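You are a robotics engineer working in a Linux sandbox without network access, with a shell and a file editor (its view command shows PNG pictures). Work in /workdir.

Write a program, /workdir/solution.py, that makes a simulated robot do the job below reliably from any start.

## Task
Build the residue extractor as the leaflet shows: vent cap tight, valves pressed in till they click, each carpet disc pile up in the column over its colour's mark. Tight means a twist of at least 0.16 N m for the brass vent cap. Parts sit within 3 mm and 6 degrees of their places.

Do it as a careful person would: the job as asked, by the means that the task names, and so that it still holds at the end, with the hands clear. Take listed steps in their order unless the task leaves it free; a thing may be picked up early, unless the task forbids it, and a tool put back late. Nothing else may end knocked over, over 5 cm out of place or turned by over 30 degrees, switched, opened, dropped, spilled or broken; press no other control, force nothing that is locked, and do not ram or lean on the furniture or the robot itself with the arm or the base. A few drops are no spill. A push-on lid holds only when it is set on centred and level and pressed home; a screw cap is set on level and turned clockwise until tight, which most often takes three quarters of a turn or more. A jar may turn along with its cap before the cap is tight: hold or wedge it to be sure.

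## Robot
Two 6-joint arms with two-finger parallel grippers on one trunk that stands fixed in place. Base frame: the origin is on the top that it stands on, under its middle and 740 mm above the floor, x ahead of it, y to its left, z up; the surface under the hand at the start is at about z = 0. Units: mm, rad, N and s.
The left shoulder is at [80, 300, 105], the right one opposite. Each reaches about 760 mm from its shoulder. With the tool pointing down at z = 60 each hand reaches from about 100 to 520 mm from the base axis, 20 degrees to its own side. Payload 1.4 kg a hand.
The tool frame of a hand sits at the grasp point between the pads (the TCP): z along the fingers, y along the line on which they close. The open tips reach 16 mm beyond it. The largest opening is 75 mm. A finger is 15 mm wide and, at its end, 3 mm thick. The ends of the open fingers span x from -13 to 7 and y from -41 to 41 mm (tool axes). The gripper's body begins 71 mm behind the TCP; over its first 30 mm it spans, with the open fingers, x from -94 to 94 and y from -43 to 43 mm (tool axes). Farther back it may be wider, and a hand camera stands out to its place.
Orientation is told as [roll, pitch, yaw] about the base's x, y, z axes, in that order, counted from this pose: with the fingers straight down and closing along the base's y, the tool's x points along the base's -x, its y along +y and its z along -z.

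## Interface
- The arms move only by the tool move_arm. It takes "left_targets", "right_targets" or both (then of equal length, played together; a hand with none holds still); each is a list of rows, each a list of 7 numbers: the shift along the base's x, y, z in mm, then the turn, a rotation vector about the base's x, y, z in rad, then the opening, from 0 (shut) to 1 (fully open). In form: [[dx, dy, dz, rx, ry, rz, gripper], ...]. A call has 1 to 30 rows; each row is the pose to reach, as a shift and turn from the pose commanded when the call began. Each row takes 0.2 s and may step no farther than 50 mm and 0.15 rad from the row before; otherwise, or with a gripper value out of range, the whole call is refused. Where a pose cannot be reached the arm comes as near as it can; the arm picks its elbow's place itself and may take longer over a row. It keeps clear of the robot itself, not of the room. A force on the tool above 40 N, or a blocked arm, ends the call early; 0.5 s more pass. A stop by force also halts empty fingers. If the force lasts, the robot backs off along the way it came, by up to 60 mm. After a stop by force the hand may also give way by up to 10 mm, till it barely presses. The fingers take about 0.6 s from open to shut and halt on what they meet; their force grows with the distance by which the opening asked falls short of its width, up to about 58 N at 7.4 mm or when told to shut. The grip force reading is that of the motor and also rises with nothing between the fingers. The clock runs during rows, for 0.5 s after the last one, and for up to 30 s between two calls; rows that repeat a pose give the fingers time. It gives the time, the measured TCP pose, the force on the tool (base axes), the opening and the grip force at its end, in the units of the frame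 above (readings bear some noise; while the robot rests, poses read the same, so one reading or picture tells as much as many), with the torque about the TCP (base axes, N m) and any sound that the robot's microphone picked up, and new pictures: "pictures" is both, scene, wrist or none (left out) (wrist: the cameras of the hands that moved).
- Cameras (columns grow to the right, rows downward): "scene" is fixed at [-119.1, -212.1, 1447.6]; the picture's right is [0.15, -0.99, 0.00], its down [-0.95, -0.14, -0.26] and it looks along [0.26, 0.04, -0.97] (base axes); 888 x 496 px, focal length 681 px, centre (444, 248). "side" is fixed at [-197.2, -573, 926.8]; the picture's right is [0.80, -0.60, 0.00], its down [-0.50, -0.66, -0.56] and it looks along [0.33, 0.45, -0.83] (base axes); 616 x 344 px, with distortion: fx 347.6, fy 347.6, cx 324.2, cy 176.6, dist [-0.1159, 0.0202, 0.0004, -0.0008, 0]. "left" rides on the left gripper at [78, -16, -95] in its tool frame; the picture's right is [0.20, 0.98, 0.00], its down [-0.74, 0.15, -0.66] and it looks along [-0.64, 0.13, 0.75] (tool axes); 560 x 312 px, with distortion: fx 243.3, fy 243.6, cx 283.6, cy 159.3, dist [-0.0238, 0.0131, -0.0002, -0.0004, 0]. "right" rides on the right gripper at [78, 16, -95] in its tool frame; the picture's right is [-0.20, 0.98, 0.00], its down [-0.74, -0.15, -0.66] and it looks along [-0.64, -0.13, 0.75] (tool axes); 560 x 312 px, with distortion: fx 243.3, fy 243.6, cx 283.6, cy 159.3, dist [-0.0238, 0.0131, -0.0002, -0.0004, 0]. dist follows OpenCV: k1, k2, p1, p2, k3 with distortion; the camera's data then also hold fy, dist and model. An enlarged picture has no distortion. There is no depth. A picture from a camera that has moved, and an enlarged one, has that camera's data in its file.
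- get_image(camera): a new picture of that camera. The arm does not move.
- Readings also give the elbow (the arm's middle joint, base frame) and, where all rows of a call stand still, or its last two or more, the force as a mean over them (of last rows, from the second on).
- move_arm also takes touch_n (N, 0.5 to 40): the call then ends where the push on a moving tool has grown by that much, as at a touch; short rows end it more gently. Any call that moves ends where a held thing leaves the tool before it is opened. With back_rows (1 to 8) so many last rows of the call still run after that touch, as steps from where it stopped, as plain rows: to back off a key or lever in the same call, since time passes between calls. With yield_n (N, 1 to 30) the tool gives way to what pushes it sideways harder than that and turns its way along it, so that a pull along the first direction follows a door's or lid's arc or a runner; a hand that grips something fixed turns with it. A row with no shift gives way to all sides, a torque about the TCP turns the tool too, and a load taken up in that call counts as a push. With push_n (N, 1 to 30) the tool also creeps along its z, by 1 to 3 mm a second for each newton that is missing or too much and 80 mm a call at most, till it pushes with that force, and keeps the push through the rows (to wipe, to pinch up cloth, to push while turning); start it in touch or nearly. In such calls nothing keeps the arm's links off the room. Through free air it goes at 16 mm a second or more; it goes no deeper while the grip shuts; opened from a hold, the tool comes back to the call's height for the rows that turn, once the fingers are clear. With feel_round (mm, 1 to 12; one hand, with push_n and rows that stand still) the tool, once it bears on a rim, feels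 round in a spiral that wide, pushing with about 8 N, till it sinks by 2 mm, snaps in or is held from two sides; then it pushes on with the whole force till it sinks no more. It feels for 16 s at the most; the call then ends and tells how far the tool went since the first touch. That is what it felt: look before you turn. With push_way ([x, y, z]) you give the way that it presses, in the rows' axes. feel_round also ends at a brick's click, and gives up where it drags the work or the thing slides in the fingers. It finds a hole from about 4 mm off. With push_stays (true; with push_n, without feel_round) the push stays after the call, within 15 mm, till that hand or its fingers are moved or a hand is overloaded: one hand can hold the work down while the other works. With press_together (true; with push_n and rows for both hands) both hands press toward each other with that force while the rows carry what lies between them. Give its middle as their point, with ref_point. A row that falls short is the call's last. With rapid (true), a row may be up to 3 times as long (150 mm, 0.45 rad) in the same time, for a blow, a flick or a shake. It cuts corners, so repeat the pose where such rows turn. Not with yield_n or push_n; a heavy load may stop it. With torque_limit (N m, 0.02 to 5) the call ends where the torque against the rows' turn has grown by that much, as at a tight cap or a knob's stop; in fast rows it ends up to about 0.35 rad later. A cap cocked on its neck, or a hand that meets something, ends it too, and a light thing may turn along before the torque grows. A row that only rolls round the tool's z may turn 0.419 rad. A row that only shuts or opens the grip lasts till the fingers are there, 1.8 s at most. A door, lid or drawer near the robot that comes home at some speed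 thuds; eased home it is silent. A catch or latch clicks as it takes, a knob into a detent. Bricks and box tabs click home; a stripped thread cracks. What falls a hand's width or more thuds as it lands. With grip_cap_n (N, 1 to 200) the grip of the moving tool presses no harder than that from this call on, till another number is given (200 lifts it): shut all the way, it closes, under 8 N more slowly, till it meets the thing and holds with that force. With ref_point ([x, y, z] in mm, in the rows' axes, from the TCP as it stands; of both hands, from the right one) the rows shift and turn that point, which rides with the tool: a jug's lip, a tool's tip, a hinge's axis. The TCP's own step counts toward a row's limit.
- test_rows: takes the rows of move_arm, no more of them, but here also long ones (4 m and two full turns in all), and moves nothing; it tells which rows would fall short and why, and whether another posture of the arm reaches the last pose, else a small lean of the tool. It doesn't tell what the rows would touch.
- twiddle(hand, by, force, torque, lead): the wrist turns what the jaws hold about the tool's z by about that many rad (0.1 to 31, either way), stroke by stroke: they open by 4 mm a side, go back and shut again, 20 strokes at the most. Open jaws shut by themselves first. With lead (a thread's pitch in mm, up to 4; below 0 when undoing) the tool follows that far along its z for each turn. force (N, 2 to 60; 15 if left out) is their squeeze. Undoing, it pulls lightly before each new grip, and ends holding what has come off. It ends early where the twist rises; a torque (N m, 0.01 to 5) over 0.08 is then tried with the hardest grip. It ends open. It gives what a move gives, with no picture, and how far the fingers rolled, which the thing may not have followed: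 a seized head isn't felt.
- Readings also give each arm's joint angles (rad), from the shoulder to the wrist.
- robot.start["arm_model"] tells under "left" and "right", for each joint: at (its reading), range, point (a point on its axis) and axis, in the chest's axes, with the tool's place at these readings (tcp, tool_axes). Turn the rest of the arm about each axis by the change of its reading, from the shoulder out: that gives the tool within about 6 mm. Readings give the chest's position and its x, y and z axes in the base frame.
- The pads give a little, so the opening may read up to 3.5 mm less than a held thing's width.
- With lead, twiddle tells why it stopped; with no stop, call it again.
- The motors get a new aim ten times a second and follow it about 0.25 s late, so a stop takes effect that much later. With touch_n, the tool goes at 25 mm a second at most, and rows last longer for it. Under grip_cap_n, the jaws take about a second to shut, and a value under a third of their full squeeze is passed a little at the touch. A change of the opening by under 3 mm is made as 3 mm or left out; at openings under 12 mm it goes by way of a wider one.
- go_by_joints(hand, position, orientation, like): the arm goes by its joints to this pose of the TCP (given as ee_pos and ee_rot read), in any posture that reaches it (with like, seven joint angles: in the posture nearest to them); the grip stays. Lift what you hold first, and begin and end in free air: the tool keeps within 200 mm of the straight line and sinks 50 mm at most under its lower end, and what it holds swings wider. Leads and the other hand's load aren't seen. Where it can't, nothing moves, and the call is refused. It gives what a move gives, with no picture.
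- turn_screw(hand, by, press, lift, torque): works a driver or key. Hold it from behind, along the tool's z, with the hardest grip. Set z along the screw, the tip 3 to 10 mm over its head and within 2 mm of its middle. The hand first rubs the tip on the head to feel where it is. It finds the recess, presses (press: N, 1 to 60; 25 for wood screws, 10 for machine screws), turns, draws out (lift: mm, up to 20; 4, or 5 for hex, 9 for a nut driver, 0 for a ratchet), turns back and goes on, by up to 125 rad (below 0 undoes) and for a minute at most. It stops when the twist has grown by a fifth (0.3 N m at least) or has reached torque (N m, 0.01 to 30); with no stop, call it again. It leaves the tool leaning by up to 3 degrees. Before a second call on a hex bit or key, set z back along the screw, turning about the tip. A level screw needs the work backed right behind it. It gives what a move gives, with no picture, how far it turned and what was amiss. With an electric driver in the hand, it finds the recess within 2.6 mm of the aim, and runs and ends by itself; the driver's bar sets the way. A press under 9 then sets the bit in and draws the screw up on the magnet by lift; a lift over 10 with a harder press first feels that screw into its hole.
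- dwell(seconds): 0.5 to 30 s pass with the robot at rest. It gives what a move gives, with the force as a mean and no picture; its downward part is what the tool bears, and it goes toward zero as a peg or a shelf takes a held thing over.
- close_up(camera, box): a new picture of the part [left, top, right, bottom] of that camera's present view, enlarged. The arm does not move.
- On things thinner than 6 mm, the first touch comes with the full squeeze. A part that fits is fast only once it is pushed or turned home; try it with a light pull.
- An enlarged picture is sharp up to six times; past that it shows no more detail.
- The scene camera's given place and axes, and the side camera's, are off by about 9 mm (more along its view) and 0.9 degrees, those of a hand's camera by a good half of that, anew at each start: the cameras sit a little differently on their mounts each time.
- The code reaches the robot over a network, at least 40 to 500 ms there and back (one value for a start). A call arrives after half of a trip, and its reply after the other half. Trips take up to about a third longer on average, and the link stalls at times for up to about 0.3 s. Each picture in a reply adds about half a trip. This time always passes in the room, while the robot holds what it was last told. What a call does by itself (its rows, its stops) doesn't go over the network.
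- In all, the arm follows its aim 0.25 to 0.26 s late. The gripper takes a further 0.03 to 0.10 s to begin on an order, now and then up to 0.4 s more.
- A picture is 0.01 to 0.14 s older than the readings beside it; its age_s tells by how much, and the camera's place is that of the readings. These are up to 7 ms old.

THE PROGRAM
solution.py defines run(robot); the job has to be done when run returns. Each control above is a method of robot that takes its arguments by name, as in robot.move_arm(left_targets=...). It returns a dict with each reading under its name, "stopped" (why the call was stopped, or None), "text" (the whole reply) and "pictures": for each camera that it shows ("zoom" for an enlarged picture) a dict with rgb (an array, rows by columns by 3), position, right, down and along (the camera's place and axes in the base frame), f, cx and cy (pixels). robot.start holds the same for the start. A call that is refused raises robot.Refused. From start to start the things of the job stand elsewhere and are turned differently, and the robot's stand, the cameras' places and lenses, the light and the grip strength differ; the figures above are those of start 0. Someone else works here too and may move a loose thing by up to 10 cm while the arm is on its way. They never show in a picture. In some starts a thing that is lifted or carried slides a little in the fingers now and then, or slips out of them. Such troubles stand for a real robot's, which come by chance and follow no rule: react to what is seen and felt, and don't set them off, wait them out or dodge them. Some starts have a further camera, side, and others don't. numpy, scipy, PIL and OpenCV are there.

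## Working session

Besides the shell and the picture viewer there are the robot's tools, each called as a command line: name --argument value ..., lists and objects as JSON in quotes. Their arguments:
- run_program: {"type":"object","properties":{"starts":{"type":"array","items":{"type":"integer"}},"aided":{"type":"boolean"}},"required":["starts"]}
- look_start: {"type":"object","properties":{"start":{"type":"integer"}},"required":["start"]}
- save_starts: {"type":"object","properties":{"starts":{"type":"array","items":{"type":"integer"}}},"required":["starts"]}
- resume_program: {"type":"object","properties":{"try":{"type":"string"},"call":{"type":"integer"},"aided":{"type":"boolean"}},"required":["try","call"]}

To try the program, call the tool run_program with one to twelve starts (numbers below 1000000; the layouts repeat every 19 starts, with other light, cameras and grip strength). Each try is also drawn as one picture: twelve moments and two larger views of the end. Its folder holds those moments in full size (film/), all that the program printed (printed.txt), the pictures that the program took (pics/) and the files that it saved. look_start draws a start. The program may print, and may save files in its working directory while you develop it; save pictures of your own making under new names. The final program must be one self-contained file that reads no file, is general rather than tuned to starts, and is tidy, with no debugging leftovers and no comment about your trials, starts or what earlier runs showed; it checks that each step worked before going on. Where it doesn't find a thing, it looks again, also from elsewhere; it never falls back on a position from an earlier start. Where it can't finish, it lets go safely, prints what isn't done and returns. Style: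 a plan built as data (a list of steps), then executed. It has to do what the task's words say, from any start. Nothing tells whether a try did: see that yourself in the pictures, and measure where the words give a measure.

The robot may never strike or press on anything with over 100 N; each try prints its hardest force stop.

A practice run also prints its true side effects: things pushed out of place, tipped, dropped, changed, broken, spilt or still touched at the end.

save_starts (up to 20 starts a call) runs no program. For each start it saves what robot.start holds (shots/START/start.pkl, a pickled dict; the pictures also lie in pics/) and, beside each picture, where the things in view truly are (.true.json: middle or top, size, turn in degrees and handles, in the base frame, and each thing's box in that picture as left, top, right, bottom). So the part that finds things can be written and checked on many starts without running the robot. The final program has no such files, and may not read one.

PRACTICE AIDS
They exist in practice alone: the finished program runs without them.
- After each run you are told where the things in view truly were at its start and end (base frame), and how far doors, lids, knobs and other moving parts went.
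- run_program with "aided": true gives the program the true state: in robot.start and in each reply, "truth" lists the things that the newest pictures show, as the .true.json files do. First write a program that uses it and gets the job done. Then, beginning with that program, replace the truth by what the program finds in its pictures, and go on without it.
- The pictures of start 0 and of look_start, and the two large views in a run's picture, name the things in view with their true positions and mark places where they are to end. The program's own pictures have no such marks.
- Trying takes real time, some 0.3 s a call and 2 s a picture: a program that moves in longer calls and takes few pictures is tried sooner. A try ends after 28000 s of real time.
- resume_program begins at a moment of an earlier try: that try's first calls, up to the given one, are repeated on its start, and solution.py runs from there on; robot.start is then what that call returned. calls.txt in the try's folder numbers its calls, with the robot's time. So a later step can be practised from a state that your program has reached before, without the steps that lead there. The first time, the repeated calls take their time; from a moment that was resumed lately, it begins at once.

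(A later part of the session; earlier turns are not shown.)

View /workdir/v/a.png

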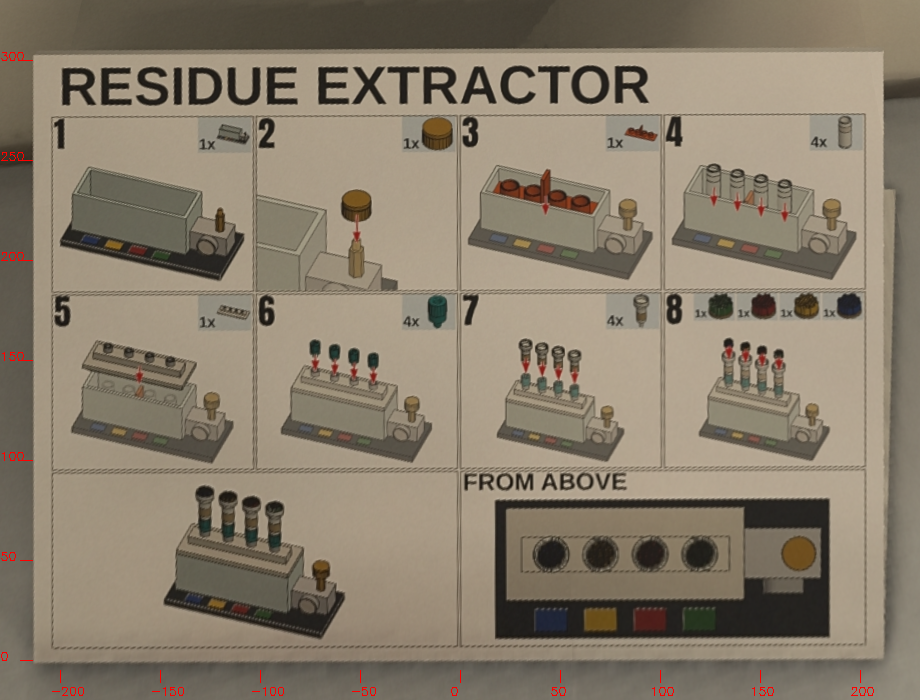

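```bash
cd /workdir; ls; wc -l src/* dev/*.py | tail -80; cat src/p1_geometry.py src/p2_shapes.py
```

```text
dev
pics
runs
shots
solution.py
src
start0
v
   162 src/p1_geometry.py
   167 src/p2_shapes.py
    81 src/p3_parts.py
   359 src/p4_vision.py
    85 src/p5_body.py
   178 src/p7_hand.py
   202 src/p8_planner.py
   101 src/p9_cell.py
  1349 dev/S.py
    45 dev/ba.py
    28 dev/boxfit.py
     5 dev/build.py
    52 dev/d0.py
   112 dev/e0.py
    92 dev/h0.py
    32 dev/k0.py
    40 dev/m0.py
     4 dev/sh.py
    25 dev/sv.py
    10 dev/t1.py
    32 dev/t10.py
    46 dev/t11.py
    22 dev/t12.py
    25 dev/t13.py
    19 dev/t14.py
    15 dev/t15.py
    18 dev/t2.py
    11 dev/t20.py
     9 dev/t21.py
    18 dev/t22.py
    27 dev/t3.py
    30 dev/t4.py
    11 dev/t5.py
    16 dev/t6.py
    15 dev/t7.py
     9 dev/t8.py
     9 dev/u.py
   123 dev/v0.py
    47 dev/x11.py
  3631 total
"""Builds the residue extractor with two soft-jointed arms.

Every part has a wire-and-solid model. Fitting those models to the edges in
the pictures feeds one Kalman filter, which holds the poses of the parts, of
the cameras and the errors of the joint readings. The job is a list of steps;
for each of them a grasp and a path are searched in that picture of the table,
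and the hand camera steers the last millimetres and checks the outcome.
Lengths are in mm, angles in rad, poses are 4 x 4 matrices in the base frame.
"""
import itertools
import math
from dataclasses import dataclass
from functools import cached_property, lru_cache

import cv2
import numpy as np
from scipy.spatial import ConvexHull
from scipy.spatial.transform import Rotation

norm = np.linalg.norm
UP = np.array([0.0, 0.0, 1.0])


# ---------------------------------------------------------------- geometry

def frame(place=(0, 0, 0), axes=None):
    pose = np.eye(4)
    pose[:3, 3] = place
    if axes is not None:
        pose[:3, :3] = axes
    return pose


def turn(axis, angle):
    """The pose that turns about x, y or z (axis 0, 1 or 2)."""
    pose, i, j = np.eye(4), (axis + 1) % 3, (axis + 2) % 3
    pose[i, i] = pose[j, j] = math.cos(angle)
    pose[j, i] = math.sin(angle)
    pose[i, j] = -pose[j, i]
    return pose


def inverse(pose):
    return frame(-pose[:3, :3].T @ pose[:3, 3], pose[:3, :3].T)


def carry(pose, points):
    return np.asarray(points, float) @ pose[:3, :3].T + pose[:3, 3]


def shifted(pose, offset):
    return frame(offset) @ pose


def unit(vector):
    return np.asarray(vector, float) / (norm(vector) + 1e-12)


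def rotation(vector):
    return cv2.Rodrigues(np.array(vector, float))[0]


def rotation_vector(axes):
    return Rotation.from_matrix(axes).as_rotvec()


def swing(start, end):
    """The smallest rotation that takes one direction to another."""
    axis = np.cross(start, end)
    angle = math.atan2(norm(axis), np.dot(start, end))
    if norm(axis) < 1e-9:
        axis = np.cross(start, [0.6, 0.8, 0.01])
    return rotation(unit(axis) * angle)


def angle_between(a, b):
    return math.atan2(norm(np.cross(a, b)), np.dot(a, b))


def nudged(pose, twist, pivot):
    """The pose turned by twist[3:] about the pivot and shifted by twist[:3]."""
    axes = rotation(twist[3:])
    return frame(pivot + twist[:3] - axes @ pivot, axes) @ pose


def twist_between(start, end, pivot):
    """The twist about the pivot that nudges one pose into the other."""
    move = end @ inverse(start)
    return np.r_[carry(move, pivot) - pivot, rotation_vector(move[:3, :3])]


def cross_matrix(v):
    return np.array([[0, -v[2], v[1]], [v[2], 0, -v[0]], [-v[1], v[0], 0]])


def spaced(start, end, step):
    """Evenly spaced points after start, up to and including end."""
    start, end = np.asarray(start, float), np.asarray(end, float)
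    count = max(1, math.ceil(np.max(np.abs(end - start) / step)))
    return start + (end - start) * np.arange(1, count + 1)[:, None] / count


# -------------------------------------------------------------- kinematics

SIDES = {"left": 1, "right": -1}
FINGERS_DOWN = np.diag([-1.0, 1.0, -1.0])
JOINT_AXES = (2, 1, 1, 1, 0, 2)
LINKS = ((20, 0, 0), (0, 0, 264), (-60, 0, 245), (0, 0, 74), (0, 0, 0), (44, 0, 166.3))
JOINT_LOW = np.array([-2.583, -1.535, 0.035, -1.535, -1.535, -2.059])
JOINT_HIGH = np.array([2.583, 2.059, 3.054, 1.535, 1.535, 2.059])


def arm_root(side):
    return np.array([60.0, 300.0 * side, 105.0])


def joint_frames(side, joints):
    """The frame after each of the six joints, then that of the tool."""
    pose, frames = frame(arm_root(side)), []
    for axis, angle, link in zip(JOINT_AXES, joints, LINKS):
        pose = pose @ turn(axis, angle)
        frames.append(pose)
        pose = pose @ frame(link)
    return frames + [pose]


def tool_pose(side, joints):
    return joint_frames(side, joints)[-1]


def joint_twists(side, joints, point):
    """How a point on the tool shifts and turns with each joint (6 x 6)."""
    frames = np.array(joint_frames(side, joints)[:6])
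    axes = frames[range(6), :3, JOINT_AXES]
    return np.c_[np.cross(axes, point - frames[:, :3, 3]), axes].T


def solve_joints(side, poses):
    """Joint angles for one tool pose or an array of them; NaN out of reach."""
    axes = poses[..., :3, :3]
    wrist = poses[..., :3, 3] - axes @ LINKS[5] - arm_root(side)
    swivel = np.arctan2(wrist[..., 1], wrist[..., 0])
    cos, sin = np.cos(swivel)[..., None], np.sin(swivel)[..., None]
    ahead = cos * axes[..., 0, :] + sin * axes[..., 1, :]
    across = cos * axes[..., 1, :] - sin * axes[..., 0, :]
    pitch = (np.arctan2(ahead[..., 2], axes[..., 2, 2]) + 0.5) % (2 * np.pi) - 0.5
    out = np.hypot(wrist[..., 0], wrist[..., 1]) - LINKS[0][0] - LINKS[3][2] * np.sin(pitch)
    high = wrist[..., 2] - LINKS[3][2] * np.cos(pitch)
    upper, fore = LINKS[1][2], norm(LINKS[2])
    with np.errstate(invalid="ignore"):
        bend = np.arccos((out ** 2 + high ** 2 - upper ** 2 - fore ** 2) / (2 * upper * fore))
    shoulder = np.arctan2(out, high) - np.arctan2(fore * np.sin(bend), upper + fore * np.cos(bend))
    elbow = bend - math.atan2(LINKS[2][0], LINKS[2][2])
    return np.stack([swivel, shoulder, elbow, pitch - shoulder - elbow,
                     -np.arcsin(np.clip(across[..., 2], -1, 1)),
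                     np.arctan2(across[..., 0], across[..., 1])], axis=-1)


def joint_room(joints):
    """How far the joints are from their nearest stop; negative beyond it."""
    room = np.minimum(joints - JOINT_LOW, JOINT_HIGH - joints).min(axis=-1)
    return np.nan_to_num(room, nan=-1.0)
# ------------------------------------------------------------------ shapes

FACES = 18
EDGE_STEP = 0.4


def carry_balls(pose, balls):
    return np.c_[carry(pose, balls[:, :3]), balls[:, 3]]


class Solids:
    """Convex solids, each as its faces' planes and a ball around it."""

    def __init__(self, planes, balls, opaque):
        self.planes, self.balls, self.opaque = planes, balls, opaque

    @staticmethod
    def hull(corners, opaque=True):
        corners = np.asarray(corners, float)
        normals = np.unique(ConvexHull(corners).equations[:, :3].round(4) + 0.0, axis=0)
        bevels = [unit(a + b) for a, b in itertools.combinations(normals, 2) if abs(a @ b) < 0.8]
        normals = np.vstack([normals, *bevels])[:FACES]
        planes = np.c_[normals, -(corners @ normals.T).max(0)]
        middle = (corners.min(0) + corners.max(0)) / 2
        ball = np.r_[middle, norm(corners - middle, axis=1).max()]
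        return Solids(np.resize(planes, (1, FACES, 4)), ball[None], np.array([opaque]))

    @staticmethod
    def join(groups):
        empty = Solids(np.zeros((0, FACES, 4)), np.zeros((0, 4)), np.zeros(0, bool))
        fields = [(g.planes, g.balls, g.opaque) for g in [empty, *groups]]
        return Solids(*map(np.concatenate, zip(*fields)))

    def pick(self, mask):
        return Solids(self.planes[mask], self.balls[mask], self.opaque[mask])

    def moved(self, pose):
        return Solids(self.planes @ inverse(pose), carry_balls(pose, self.balls), self.opaque)

    def grown(self, by):
        return Solids(self.planes - [0, 0, 0, by], self.balls + [0, 0, 0, by], self.opaque)

    def heights(self, points):
        """The height of each point over each face: faces x solids x points."""
        planes = self.planes.transpose(1, 0, 2).reshape(-1, 4).astype(np.float32)
        heights = planes[:, :3] @ points.T.astype(np.float32) + planes[:, 3:]
        return heights.reshape(FACES, -1, len(points))

    def clearance(self, balls, limit=40.0):
        """The least distance from a cluster of balls to the solids, up to a limit."""
        low = (balls[:, :3] - balls[:, 3:]).min(0)
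        high = (balls[:, :3] + balls[:, 3:]).max(0)
        centres = self.balls[:, :3]
        near = norm(centres - np.clip(centres, low, high), axis=1) < self.balls[:, 3] + limit
        if not near.any():
            return limit
        return min(limit, float((self.pick(near).heights(balls[:, :3]).max(0) - balls[:, 3]).min()))

    def hide(self, points, eye):
        """Which of the points the opaque solids hide from the eye."""
        if not len(points):
            return np.zeros(0, bool)
        middle = points.mean(0)
        reach, sight = norm(points - middle, axis=1).max(), eye - middle
        along = np.clip((self.balls[:, :3] - middle) @ sight / (sight @ sight), 0, 1)
        apart = norm(self.balls[:, :3] - middle - along[:, None] * sight, axis=1)
        near = self.pick(self.opaque & (apart < self.balls[:, 3] + reach * (1 - along)))
        if not len(near.balls):
            return np.zeros(len(points), bool)
        start = near.heights(points)
        fall = start - near.heights(eye[None]) + np.float32(1e-7)
        crossing = start / fall
        enter = np.where(fall > 0, crossing, 0).max(0)
        leave = np.where(fall < 0, crossing, 1).min(0)
        return (np.maximum(enter, 0) < np.minimum(leave, 1)).any(0)


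class Shape:
    """A rigid thing: the edges that show in pictures, and its solid bulk."""

    def __init__(self):
        self.curves, self.flanks, self.pieces = [], [], []

    def line(self, *corners):
        for start, end in zip(corners, corners[1:]):
            points = spaced(start, end, EDGE_STEP)
            way = np.broadcast_to(unit(np.subtract(end, start)), points.shape)
            self.curves.append(np.c_[points - way * EDGE_STEP / 2, way])
        return self

    def rectangle(self, xs, ys, z):
        return self.line(*[(xs[i], ys[j], z) for i, j in ((0, 0), (1, 0), (1, 1), (0, 1), (0, 0))])

    def rings(self, *rings, at=(0, 0)):
        for radius, z in rings:
            angle = np.arange(0, 2 * np.pi, EDGE_STEP / radius)
            cos, sin, zero = np.cos(angle), np.sin(angle), 0 * angle
            self.curves.append(np.c_[at[0] + radius * cos, at[1] + radius * sin, z + zero,
                                     -sin, cos, zero])
        return self

    def bulk(self, corners, opaque=True):
        self.pieces.append(Solids.hull(corners, opaque))
        return self

    def box(self, xs, ys, zs, opaque=True):
        return self.bulk(list(itertools.product(xs, ys, zs)), opaque)

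    def frame_of_box(self, xs, ys, zs):
        for x, y in itertools.product(xs, ys):
            self.line((x, y, zs[0]), (x, y, zs[1]))
        return self.rectangle(xs, ys, zs[0]).rectangle(xs, ys, zs[1])

    def block(self, xs, ys, zs):
        return self.frame_of_box(xs, ys, zs).box(xs, ys, zs)

    def turned(self, *profile, at=(0, 0), opaque=True):
        """A body of revolution about z; the profile lists (radius, z) upwards."""
        angle = np.arange(16) * np.pi / 8
        for low, high in zip(profile, profile[1:]):
            if high[1] > low[1]:
                self.flanks.append((*at, *low, *high))
                self.bulk([(at[0] + r * math.cos(a), at[1] + r * math.sin(a), z)
                           for r, z in (low, high) for a in angle], opaque)
        return self

    @cached_property
    def solids(self):
        return Solids.join(self.pieces)

    @cached_property
    def wires(self):
        return np.vstack(self.curves)

    @cached_property
    def balls(self):
        """Points spread over the outside, for keeping clear when it is carried."""
        points = np.vstack([self.edges(np.array(eye), 2.0)[0] for eye in ((1e4, 0, 0), (0, 1e4, 0))])
        cells = np.unique(np.floor(points / (3 + self.radius / 12)), axis=0, return_index=True)[1]
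        return np.c_[points[cells], np.full(len(cells), 0.5)]

    @cached_property
    def middle(self):
        return (self.wires[:, :3].min(0) + self.wires[:, :3].max(0)) / 2

    @cached_property
    def radius(self):
        return norm(self.wires[:, :3] - self.middle, axis=1).max()

    def edges(self, eye, step):
        """Points and directions of the wires and of the outline as seen from the eye."""
        found = [self.wires[::max(1, round(step / EDGE_STEP))]]
        for x, y, r0, z0, r1, z1 in self.flanks:
            reach = r0 + (r1 - r0) * (eye[2] - z0) / (z1 - z0)
            cos = reach / (math.hypot(eye[0] - x, eye[1] - y) + 1e-9)
            if abs(cos) > 0.98:
                continue
            count = max(2, round((z1 - z0) / max(step, EDGE_STEP)))
            along = (np.arange(count)[:, None] + 0.5) / count
            for sign in (-1, 1):
                angle = math.atan2(eye[1] - y, eye[0] - x) + sign * math.acos(cos)
                out = np.array([math.cos(angle), math.sin(angle), 0])
                way = out * (r1 - r0) + UP * (z1 - z0)
                points = (x, y, z0) + out * r0 + along * way
                found.append(np.c_[points, np.broadcast_to(unit(way), points.shape)])
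        found = np.vstack(found)
        return found[:, :3], found[:, 3:]
```

```bash
cd /workdir; cat src/p3_parts.py src/p4_vision.py
```

```text
# ------------------------------------------------------------------- parts
# A part's frame lies in the middle of its underside, z up as it is installed.

STATIONS = (-60, -20, 20, 60)
DECK = 14.5
TANK_RIM = 86.7
STUB = (140.0, 0.0, 91.4)
RACK_FLOOR, RACK_RIM = 3.2, 24.8
LID_LIP, PORT_TOP = 8.0, 41.0
VALVE_SPIGOT, VALVE_TOP = 11.0, 34.0
CUP_FLOOR, CUP_RIM = 56.0, 66.5


def base_shape():
    shape = Shape().block((-104.6, 165), (-67.3, 43.3), (0, DECK))
    shape.block((96.2, 158), (-19.4, 19.4), (DECK, 49.2)).box((105, 150), (-38, -19), (DECK, 56))
    shape.frame_of_box((-96, 96), (-37, 37), (DECK, TANK_RIM))
    shape.rectangle((-90, 90), (-31, 31), TANK_RIM)
    for sign in (-1, 1):
        shape.box((-96, 96), (31 * sign, 37 * sign), (DECK, TANK_RIM), opaque=False)
        shape.box((90 * sign, 96 * sign), (-37, 37), (DECK, TANK_RIM), opaque=False)
    for x in STATIONS:
        shape.rectangle((x - 13.1, x + 13.1), (-62.1, -43.9), DECK)
    return shape.turned((6.6, 49.2), (6.6, 80), (3.8, 80), (3.8, STUB[2]), at=STUB[:2])


def rack_shape():
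    shape = Shape().block((-88.9, 88.9), (-29.8, 29.8), (0, RACK_FLOOR))
    shape.block((-2.8, 2.8), (-13.4, 13.4), (RACK_FLOOR, 61.7))
    for x in STATIONS:
        shape.turned((14.7, RACK_FLOOR), (14.7, RACK_RIM), at=(x, 0))
        shape.rings((14.7, RACK_FLOOR), (14.7, RACK_RIM), (11.4, RACK_RIM), at=(x, 0))
    return shape


def lid_shape():
    shape = Shape().block((-95.9, 95.9), (-36.9, 36.9), (LID_LIP, 13.5))
    shape.block((-83.4, 83.4), (-13.8, 13.8), (13.5, 27.7)).box((-89, 89), (-30, 30), (0, LID_LIP))
    for x in STATIONS:
        shape.turned((7.7, 27.7), (7.7, PORT_TOP), at=(x, 0))
        shape.rings((7.7, 27.7), (7.7, PORT_TOP - 0.3), (5.3, PORT_TOP), at=(x, 0))
    return shape


def valve_shape():
    shape = Shape().turned((3.9, 1.5), (3.9, VALVE_SPIGOT), (9.4, VALVE_SPIGOT), (9.5, VALVE_TOP))
    return shape.rings((2.6, 0), (9.4, VALVE_SPIGOT), (9.6, 19), (9.5, VALVE_TOP), (4.5, VALVE_TOP))


def column_shape():
    shape = Shape().turned((3.4, 1), (3.4, 13), (9.5, 19), (9.5, 47.4), (14.4, 54.6), (14.4, CUP_RIM))
    return shape.rings((2.5, 0), (9.5, 21.3), (9.5, 37.2), (14.4, 57), (14.4, CUP_RIM - 0.4),
                       (11.1, CUP_RIM))


def vial_shape():
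    shape = Shape().turned((11, 0), (11, 36.4), opaque=False).turned((11, 36.4), (11, 47.5))
    shape.turned((11, 47.5), (11, 56), opaque=False)
    return shape.rings((11, 0), (11, 36.4), (11, 47.5), (11, 56))


def disc_shape():
    shape = Shape().turned((10.45, 0), (10.45, 2.5), (9.6, 2.5), (9.6, 12.5))
    return shape.rings((10.45, 0), (10.45, 2.5), (9.4, 12.6))


def cap_shape():
    shape = Shape().turned((13.7, 0), (13.6, 16.6))
    return shape.rings((13.7, 0), (13.7, 12.9), (13.5, 16.6))


def plate_shape():
    shape = Shape().block((-102.2, 102.2), (-49.8, 49.8), (0, 7.5))
    for at in itertools.product((-81, -27, 27, 81), (-28.2, 28.2)):
        shape.turned((8.8, 7.5), (8.8, 19.2), at=at).rings((8.8, 19), (4.4, 19.2), at=at)
    return shape


SHAPES = {"base": base_shape(), "rack": rack_shape(), "lid": lid_shape(), "valve": valve_shape(),
          "column": column_shape(), "vial": vial_shape(), "disc": disc_shape(), "cap": cap_shape(),
          "plate": plate_shape()}
# ------------------------------------------------------- fitting to pictures

def camera_pose(picture):
    left, _, right = np.linalg.svd(np.c_[picture["right"], picture["down"], picture["along"]])
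    return frame(picture["position"], left @ right)


class View:
    """An undistorted picture, and the node of the camera that took it."""

    def __init__(self, picture, camera):
        self.camera, self.focal = camera, float(picture["f"])
        self.centre = np.array([picture["cx"], picture["cy"]]) - 0.5
        image = np.ascontiguousarray(picture["rgb"][:, :, :3])
        self.size = np.array(image.shape[1::-1])
        if "dist" in picture:
            ideal = np.array([[self.focal, 0, self.centre[0]], [0, self.focal, self.centre[1]], [0, 0, 1]])
            real = ideal.copy()
            real[1, 1] = picture["fy"]
            maps = cv2.initUndistortRectifyMap(real, np.array(picture["dist"]), None, ideal,
                                               image.shape[1::-1], cv2.CV_32FC1)
            image = cv2.remap(image, *maps, cv2.INTER_CUBIC, borderMode=cv2.BORDER_REPLICATE)
        self.image = image
        self.smooth = cv2.GaussianBlur(image.astype(np.float32), (0, 0), 0.8)
        self.levels = {}

    @property
    def eye(self):
        return self.camera.pose[:3, 3]

    def project(self, points):
        """Pixels and depths of points."""
        local = carry(inverse(self.camera.pose), points)
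        return local[..., :2] / np.maximum(local[..., 2:], 5) * self.focal + self.centre, local[..., 2]

    def rays(self, pixels):
        flat = (np.asarray(pixels, float) - self.centre) / self.focal
        return np.concatenate([flat, np.ones_like(flat[..., :1])], -1) @ self.camera.pose[:3, :3].T

    def inside(self, pixels, border=3):
        return ((pixels > border) & (pixels < self.size - 1 - border)).all(-1)

    def scale(self, point):
        """Pixels per mm at a point."""
        return self.focal / max(60.0, float(self.project(point)[1]))

    def level(self, shrink):
        """The picture shrunk by a whole factor: colours, edge directions, noise."""
        if shrink not in self.levels:
            small = self.smooth
            if shrink > 1:
                width, height = self.size // shrink
                small = cv2.resize(small[:height * shrink, :width * shrink], (width, height),
                                   interpolation=cv2.INTER_AREA)
                small = cv2.GaussianBlur(small, (0, 0), 0.6)
            gx, gy = (cv2.Sobel(small, -1, *order, scale=1 / 8) for order in ((1, 0), (0, 1)))
            xx, yy, xy = (cv2.transform(g, np.full((1, 3), 1 / 3)) for g in (gx * gx, gy * gy, gx * gy))
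            noise = 0.6 + 1.6 * math.sqrt(np.percentile((xx + yy)[::4, ::4], 40))
            ways = np.dstack([xx - yy, 2 * xy]) / (xx + yy + noise ** 2)[..., None]
            self.levels[shrink] = small, cv2.GaussianBlur(ways, (0, 0), 0.8), noise
        return self.levels[shrink]

    def edge_peaks(self, pixels, normals, reach, shrink):
        """Offsets and weights of the edges met along each normal."""
        image, ways, noise = self.level(shrink)
        half = math.ceil(reach / shrink) + 2
        steps = np.arange(-half, half + 1)
        places = ((pixels + 0.5) / shrink - 0.5)[:, None] + normals[:, None] * steps[:, None]
        along = normals[:, None, ::-1] * [-1.3, 1.3]
        profile = sum(sample(image, places + side * along) for side in (-1, 0, 1)) / 3
        slope = np.sqrt(((profile[:, 2:] - profile[:, :-2]) ** 2).mean(2)) / 2
        before, peak, after = slope[:, :-2], slope[:, 1:-1], slope[:, 2:]
        way = sample(ways, places[:, 2:-2])
        agreement = (way * doubled(normals)[:, None]).sum(2) / (norm(way, axis=2) + 1e-6)
        weights = ((peak >= before) & (peak > after)) * peak ** 2 / (peak ** 2 + noise ** 2)
        weights *= np.clip(2 * agreement - 1, 0, 1) * (0.8 + 0.12 * np.log1p(peak))
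        fraction = np.clip(0.5 * (before - after) / (before - 2 * peak + after - 1e-6), -0.5, 0.5)
        return (steps[2:-2] + fraction) * shrink, weights


def sample(image, pixels):
    return cv2.remap(image, pixels.astype(np.float32), None, cv2.INTER_LINEAR,
                     borderMode=cv2.BORDER_REPLICATE)


def doubled(normals):
    """Directions with their angle doubled, so that opposite ones are equal."""
    x, y = normals[..., 0], normals[..., 1]
    return np.stack([x * x - y * y, 2 * x * y], -1).astype(np.float32)


def shift_scores(ways, pixels, normals, reach):
    """How well the edges agree with the picture at each shift up to the reach."""
    planes = [cv2.copyMakeBorder(ways[..., i], *[reach] * 4, cv2.BORDER_CONSTANT) for i in (0, 1)]
    side = 2 * reach + 1
    scores = np.zeros((side, side), np.float32)
    corners = np.clip(np.round(pixels).astype(int), 0, np.array(ways.shape[1::-1]) - 1)
    for (x, y), (a, b) in zip(corners, doubled(normals)):
        scores += a * planes[0][y:y + side, x:x + side] + b * planes[1][y:y + side, x:x + side]
    return scores / len(pixels)


def peaks(scores, count, apart):
    """The highest local maxima of a map as (value, column, row)."""
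    top = cv2.dilate(scores, np.ones((2 * apart + 1,) * 2, np.uint8))
    rows, columns = np.nonzero((scores >= top) & (scores > 0))
    order = np.argsort(-scores[rows, columns])[:count]
    return [(float(scores[rows[i], columns[i]]), columns[i], rows[i]) for i in order]


class Trace:
    """The edges of a shape that a view can see, as points with image normals."""

    def __init__(self, view, shape, pose, blockers, spacing=4.0, most=360):
        self.view, self.pivot = view, carry(pose, shape.middle)
        step = spacing / view.scale(self.pivot)
        points, ways = shape.edges(carry(inverse(pose), view.eye), step)
        points, ways = carry(pose, points), ways @ pose[:3, :3].T
        pixels, depths = view.project(points)
        run = view.project(points + 0.1 * ways)[0] - pixels
        length = norm(run, axis=1)
        seen = np.flatnonzero(view.inside(pixels) & (depths > 20) & (length * depths > 0.03 * view.focal))
        seen = seen[::1 + len(seen) // (2 * most)]
        seen = seen[~shape.solids.moved(pose).grown(-0.3).hide(points[seen], view.eye)]
        bare = len(seen)
        seen = seen[~blockers.hide(points[seen], view.eye)]
        self.open_share = len(seen) / max(bare, 1)
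        self.points, self.pixels = points[seen], pixels[seen]
        self.normals = run[seen, ::-1] * [1, -1] / length[seen, None]

    def __len__(self):
        return len(self.points)

    def motion(self):
        """Pixel motion of each point with a twist about the pivot (n x 2 x 6)."""
        camera = self.view.camera.pose
        local = carry(inverse(camera), self.points)
        slant = local[:, :2, None] / local[:, 2:, None]
        shift = (camera[:3, :2].T - slant * camera[:3, 2]) * self.view.focal / local[:, 2:, None]
        return np.concatenate([shift, np.cross((self.points - self.pivot)[:, None], shift)], 2)


@dataclass
class Fit:
    """A fitted pose, the share of edges found, and the information behind it."""
    pose: np.ndarray
    support: float = 0.0
    count: int = 0
    twist: np.ndarray = None
    information: np.ndarray = None
    pull: np.ndarray = None
    surprise: float = 0.0

    @property
    def merit(self):
        return self.support - 0.004 * self.surprise


def rough_twists(trace, prior, count):
    """Likely starts for a fit, and their blur: a search within the prior."""
    motion = trace.motion()
    centroid = motion.mean(0)
    spread = centroid @ prior @ centroid.T + np.eye(2) * 1e-3
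    extent = float(norm(trace.pixels.std(0)))
    reach = 3.2 * math.sqrt(np.linalg.eigvalsh(spread)[1])
    shrink = int(np.clip(round(min(extent / 22, reach / 6)), 1, 4))
    gain = prior @ centroid.T @ np.linalg.inv(spread)
    values, vectors = np.linalg.eigh(prior - gain @ centroid @ prior)
    rest = vectors * np.sqrt(np.maximum(values, 0))
    _, sizes, modes = np.linalg.svd(np.einsum("ni,nij->nj", trace.normals, motion) @ rest, False)
    grids = []
    for size, most in zip(sizes / math.sqrt(len(trace)), (4, 1)):
        steps = min(most, int(2.2 * size / (1.8 * shrink) + 0.4))
        grids.append(np.arange(-steps, steps + 1) * 2.2 / (steps + 0.5))
    reach = int(np.clip(reach / shrink + 1, 2, 70))
    shifts = np.moveaxis(np.mgrid[-reach:reach + 1, -reach:reach + 1][::-1], 0, -1) * shrink
    cost = np.einsum("...i,ij,...j", shifts, np.linalg.inv(spread + np.eye(2) * shrink ** 2), shifts)
    some, found = slice(None, None, 1 + len(trace) // 110), []
    for mix in itertools.product(*grids):
        twist = rest @ (modes[:2].T @ mix)
        pixels = (trace.pixels[some] + motion[some] @ twist + 0.5) / shrink - 0.5
        scores = shift_scores(trace.view.level(shrink)[1], pixels, trace.normals[some], reach)
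        scores *= np.exp(-0.012 * (cost + np.dot(mix, mix))).astype(np.float32)
        found += [(value, shifts[y, x], twist + gain @ shifts[y, x]) for value, x, y in peaks(scores, count, 2)]
    chosen = []
    for value, shift, twist in sorted(found, key=lambda item: -item[0]):
        if all(norm(shift - other) > 2.5 * shrink and value > 0.7 * best for best, other, _ in chosen):
            chosen.append((value, shift, twist))
    return [twist for _, _, twist in chosen[:count]] or [np.zeros(6)], 2.4 * shrink


def refine(view, shape, start, prior, blockers, twist, blur):
    """Draws the model's edges onto those of the picture, coarse to fine."""
    pivot, stiffness = carry(start, shape.middle), np.linalg.inv(prior)
    finest = max(0.9, 0.22 * view.scale(pivot))
    blur = max(blur, 1.5 * finest)
    for width in [*np.geomspace(blur, finest, 1 + math.ceil(math.log(blur / finest) / 0.45)), finest]:
        trace = Trace(view, shape, nudged(start, twist, pivot), blockers)
        if len(trace) < 12:
            return Fit(start)
        slopes = np.einsum("ni,nij->nj", trace.normals, trace.motion())
        offsets, weights = view.edge_peaks(trace.pixels, trace.normals, 2.5 * width, max(1, int(width / 2.2)))
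        change = np.zeros(6)
        for _ in range(3):
            at = slopes @ change
            match = weights * np.exp(-0.5 * ((offsets - at[:, None]) / width) ** 2)
            target = (match ** 3 * offsets).sum(1) / ((match ** 3).sum(1) + 1e-12)
            trust = np.minimum(match.max(1), 1)
            weighted = slopes.T * trust / (1.5 * width) ** 2
            information, pull = weighted @ slopes, weighted @ (target - at)
            step = np.linalg.solve(information + stiffness, pull - stiffness @ (twist + change))
            change, pull = change + step, pull - information @ step
        twist = twist + change
    return Fit(nudged(start, twist, pivot), float(trust.mean()), len(trace), twist, information,
               pull, float(twist @ stiffness @ twist))


def fit_shape(view, shape, start, prior, blockers, tries=3):
    """The best fit of a shape near a starting pose with the given covariance."""
    trace = Trace(view, shape, start, blockers)
    if len(trace) < 12:
        return Fit(start)
    prior = prior + np.diag([1e-3] * 3 + [1e-7] * 3)
    twists, blur = rough_twists(trace, prior, tries)
    return max((refine(view, shape, start, prior, blockers, twist, blur) for twist in twists),
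               key=lambda fit: fit.merit)


# ------------------------------------------------------------ Kalman filter

class Filter:
    """The joint covariance of the errors of all nodes."""

    def __init__(self):
        self.covariance, self.nodes = np.zeros((0, 0)), []

    def enrol(self, node, count):
        size = len(self.covariance)
        self.covariance = np.pad(self.covariance, (0, count))
        self.nodes.append(node)
        return slice(size, size + count)

    def fade(self, slot, sigmas, keep=0.0):
        """Keeps a share of what is known of some errors and renews the rest."""
        keep = np.broadcast_to(keep, len(sigmas))
        self.covariance[slot] *= keep[:, None]
        self.covariance[:, slot] *= keep
        self.covariance[slot, slot] += np.diag(np.square(sigmas) * (1 - keep ** 2))

    def relation(self, node, camera, pivot):
        """How a node moves against a camera with the errors, and that covariance."""
        slopes = node.twists(pivot) - camera.twists(pivot)
        return slopes, slopes @ self.covariance @ slopes.T

    def absorb(self, node, camera, shape, fit):
        """Takes in a fit that began at the node's present pose."""
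        start, eye = node.pose, camera.pose
        pivot = carry(start, shape.middle)
        slopes, prior = self.relation(node, camera, pivot)
        sight = pivot - eye[:3, 3]
        floor = np.diag([0.12 ** 2] * 3 + [(0.2 / shape.radius) ** 2] * 3)
        floor[:3, :3] += np.outer(sight, sight) * (0.06 / shape.radius) ** 2
        soften = np.linalg.inv(np.eye(6) + fit.information @ floor)
        information = soften @ fit.information
        gain = self.covariance @ slopes.T @ np.linalg.inv(np.eye(6) + information @ prior)
        errors = gain @ soften @ (fit.information @ fit.twist + fit.pull)
        self.correct(errors)
        reached = twist_between(start, eye @ inverse(camera.pose) @ node.pose, pivot)
        self.correct(gain @ information @ (slopes @ errors - reached))
        self.covariance -= gain @ information @ slopes @ self.covariance
        self.covariance = (self.covariance + self.covariance.T) / 2

    def correct(self, errors):
        for node in self.nodes:
            node.correct(errors[node.slot])


class Node:
    """An uncertain pose, given relative to a parent node or to the base frame."""

    def __init__(self, estimator, pose, sigmas, parent=None, middle=(0, 0, 0)):
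        self.estimator, self.middle = estimator, middle
        self.slot = estimator.enrol(self, 6)
        self.put(pose, sigmas, parent)

    def put(self, pose, sigmas, parent=None):
        """Starts afresh from a pose; the sigmas are along the parent's axes."""
        self.parent = parent
        self.local = inverse(parent.pose) @ pose if parent else pose
        self.estimator.fade(self.slot, sigmas)

    @property
    def pose(self):
        return self.parent.pose @ self.local if self.parent else self.local

    @property
    def centre(self):
        return carry(self.pose, self.middle)

    def twists(self, point):
        if self.parent:
            slopes, axes = self.parent.twists(point), self.parent.pose[:3, :3]
        else:
            slopes, axes = np.zeros((6, len(self.estimator.covariance))), np.eye(3)
        slopes[:, self.slot] = np.block([[axes, cross_matrix(self.centre - point) @ axes],
                                         [np.zeros((3, 3)), axes]])
        return slopes

    def correct(self, twist):
        self.local = nudged(self.local, twist, carry(self.local, self.middle))


class Wrist:
    """The tool of an arm: its joint readings plus a model of their errors.

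    The error of a joint is a sum of five terms: an offset, two that vary with
    the angle, the backlash, and a remainder that is forgotten as the arm moves.
    """

    USUAL = np.array([0.0, 0.4, 1.5, 1.0, 0.0, 0.0])
    SIGMAS = np.radians(np.outer([1.4, 1.3, 0.7, 0.05, 0.16], np.ones(6))).ravel()
    BACKLASH = math.radians(0.12)

    def __init__(self, estimator, side, joints):
        self.estimator, self.side, self.joints = estimator, side, joints
        self.play, self.weights = np.zeros(6), np.outer([0, 0, 0, -self.BACKLASH, 0], np.ones(6))
        self.slot = estimator.enrol(self, 30)
        estimator.fade(self.slot, self.SIGMAS)
        self.correct(np.zeros(30))

    def terms(self, joints):
        away = joints - self.USUAL
        return np.array([np.ones(6), np.sin(away), 1 - np.cos(away), self.play, np.ones(6)])

    def error_at(self, joints):
        return (self.weights * self.terms(joints)).sum(0)

    def reading_for(self, angles):
        return angles - self.error_at(angles - self.error_at(angles))

    def read(self, joints):
        moved = joints - self.joints
        moved[np.abs(moved) < 0.0004] = 0
        keep = np.ones((5, 6))
        keep[4] = np.exp(-np.sqrt(np.abs(moved) / 0.15 + np.abs(moved).sum() / 3))
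        self.estimator.fade(self.slot, self.SIGMAS, keep.ravel())
        self.joints, self.play = joints, np.clip(self.play + moved / self.BACKLASH / 2, -1, 1)
        self.correct((self.weights * (keep - 1)).ravel())

    def twists(self, point):
        slopes = np.zeros((6, len(self.estimator.covariance)))
        twists = joint_twists(self.side, self.angles, point)
        slopes[:, self.slot] = np.tile(twists, 5) * self.terms(self.joints).ravel()
        return slopes

    def correct(self, errors):
        self.weights = self.weights + errors.reshape(5, 6)
        self.angles = self.joints + self.error_at(self.joints)
        self.pose = tool_pose(self.side, self.angles)
```

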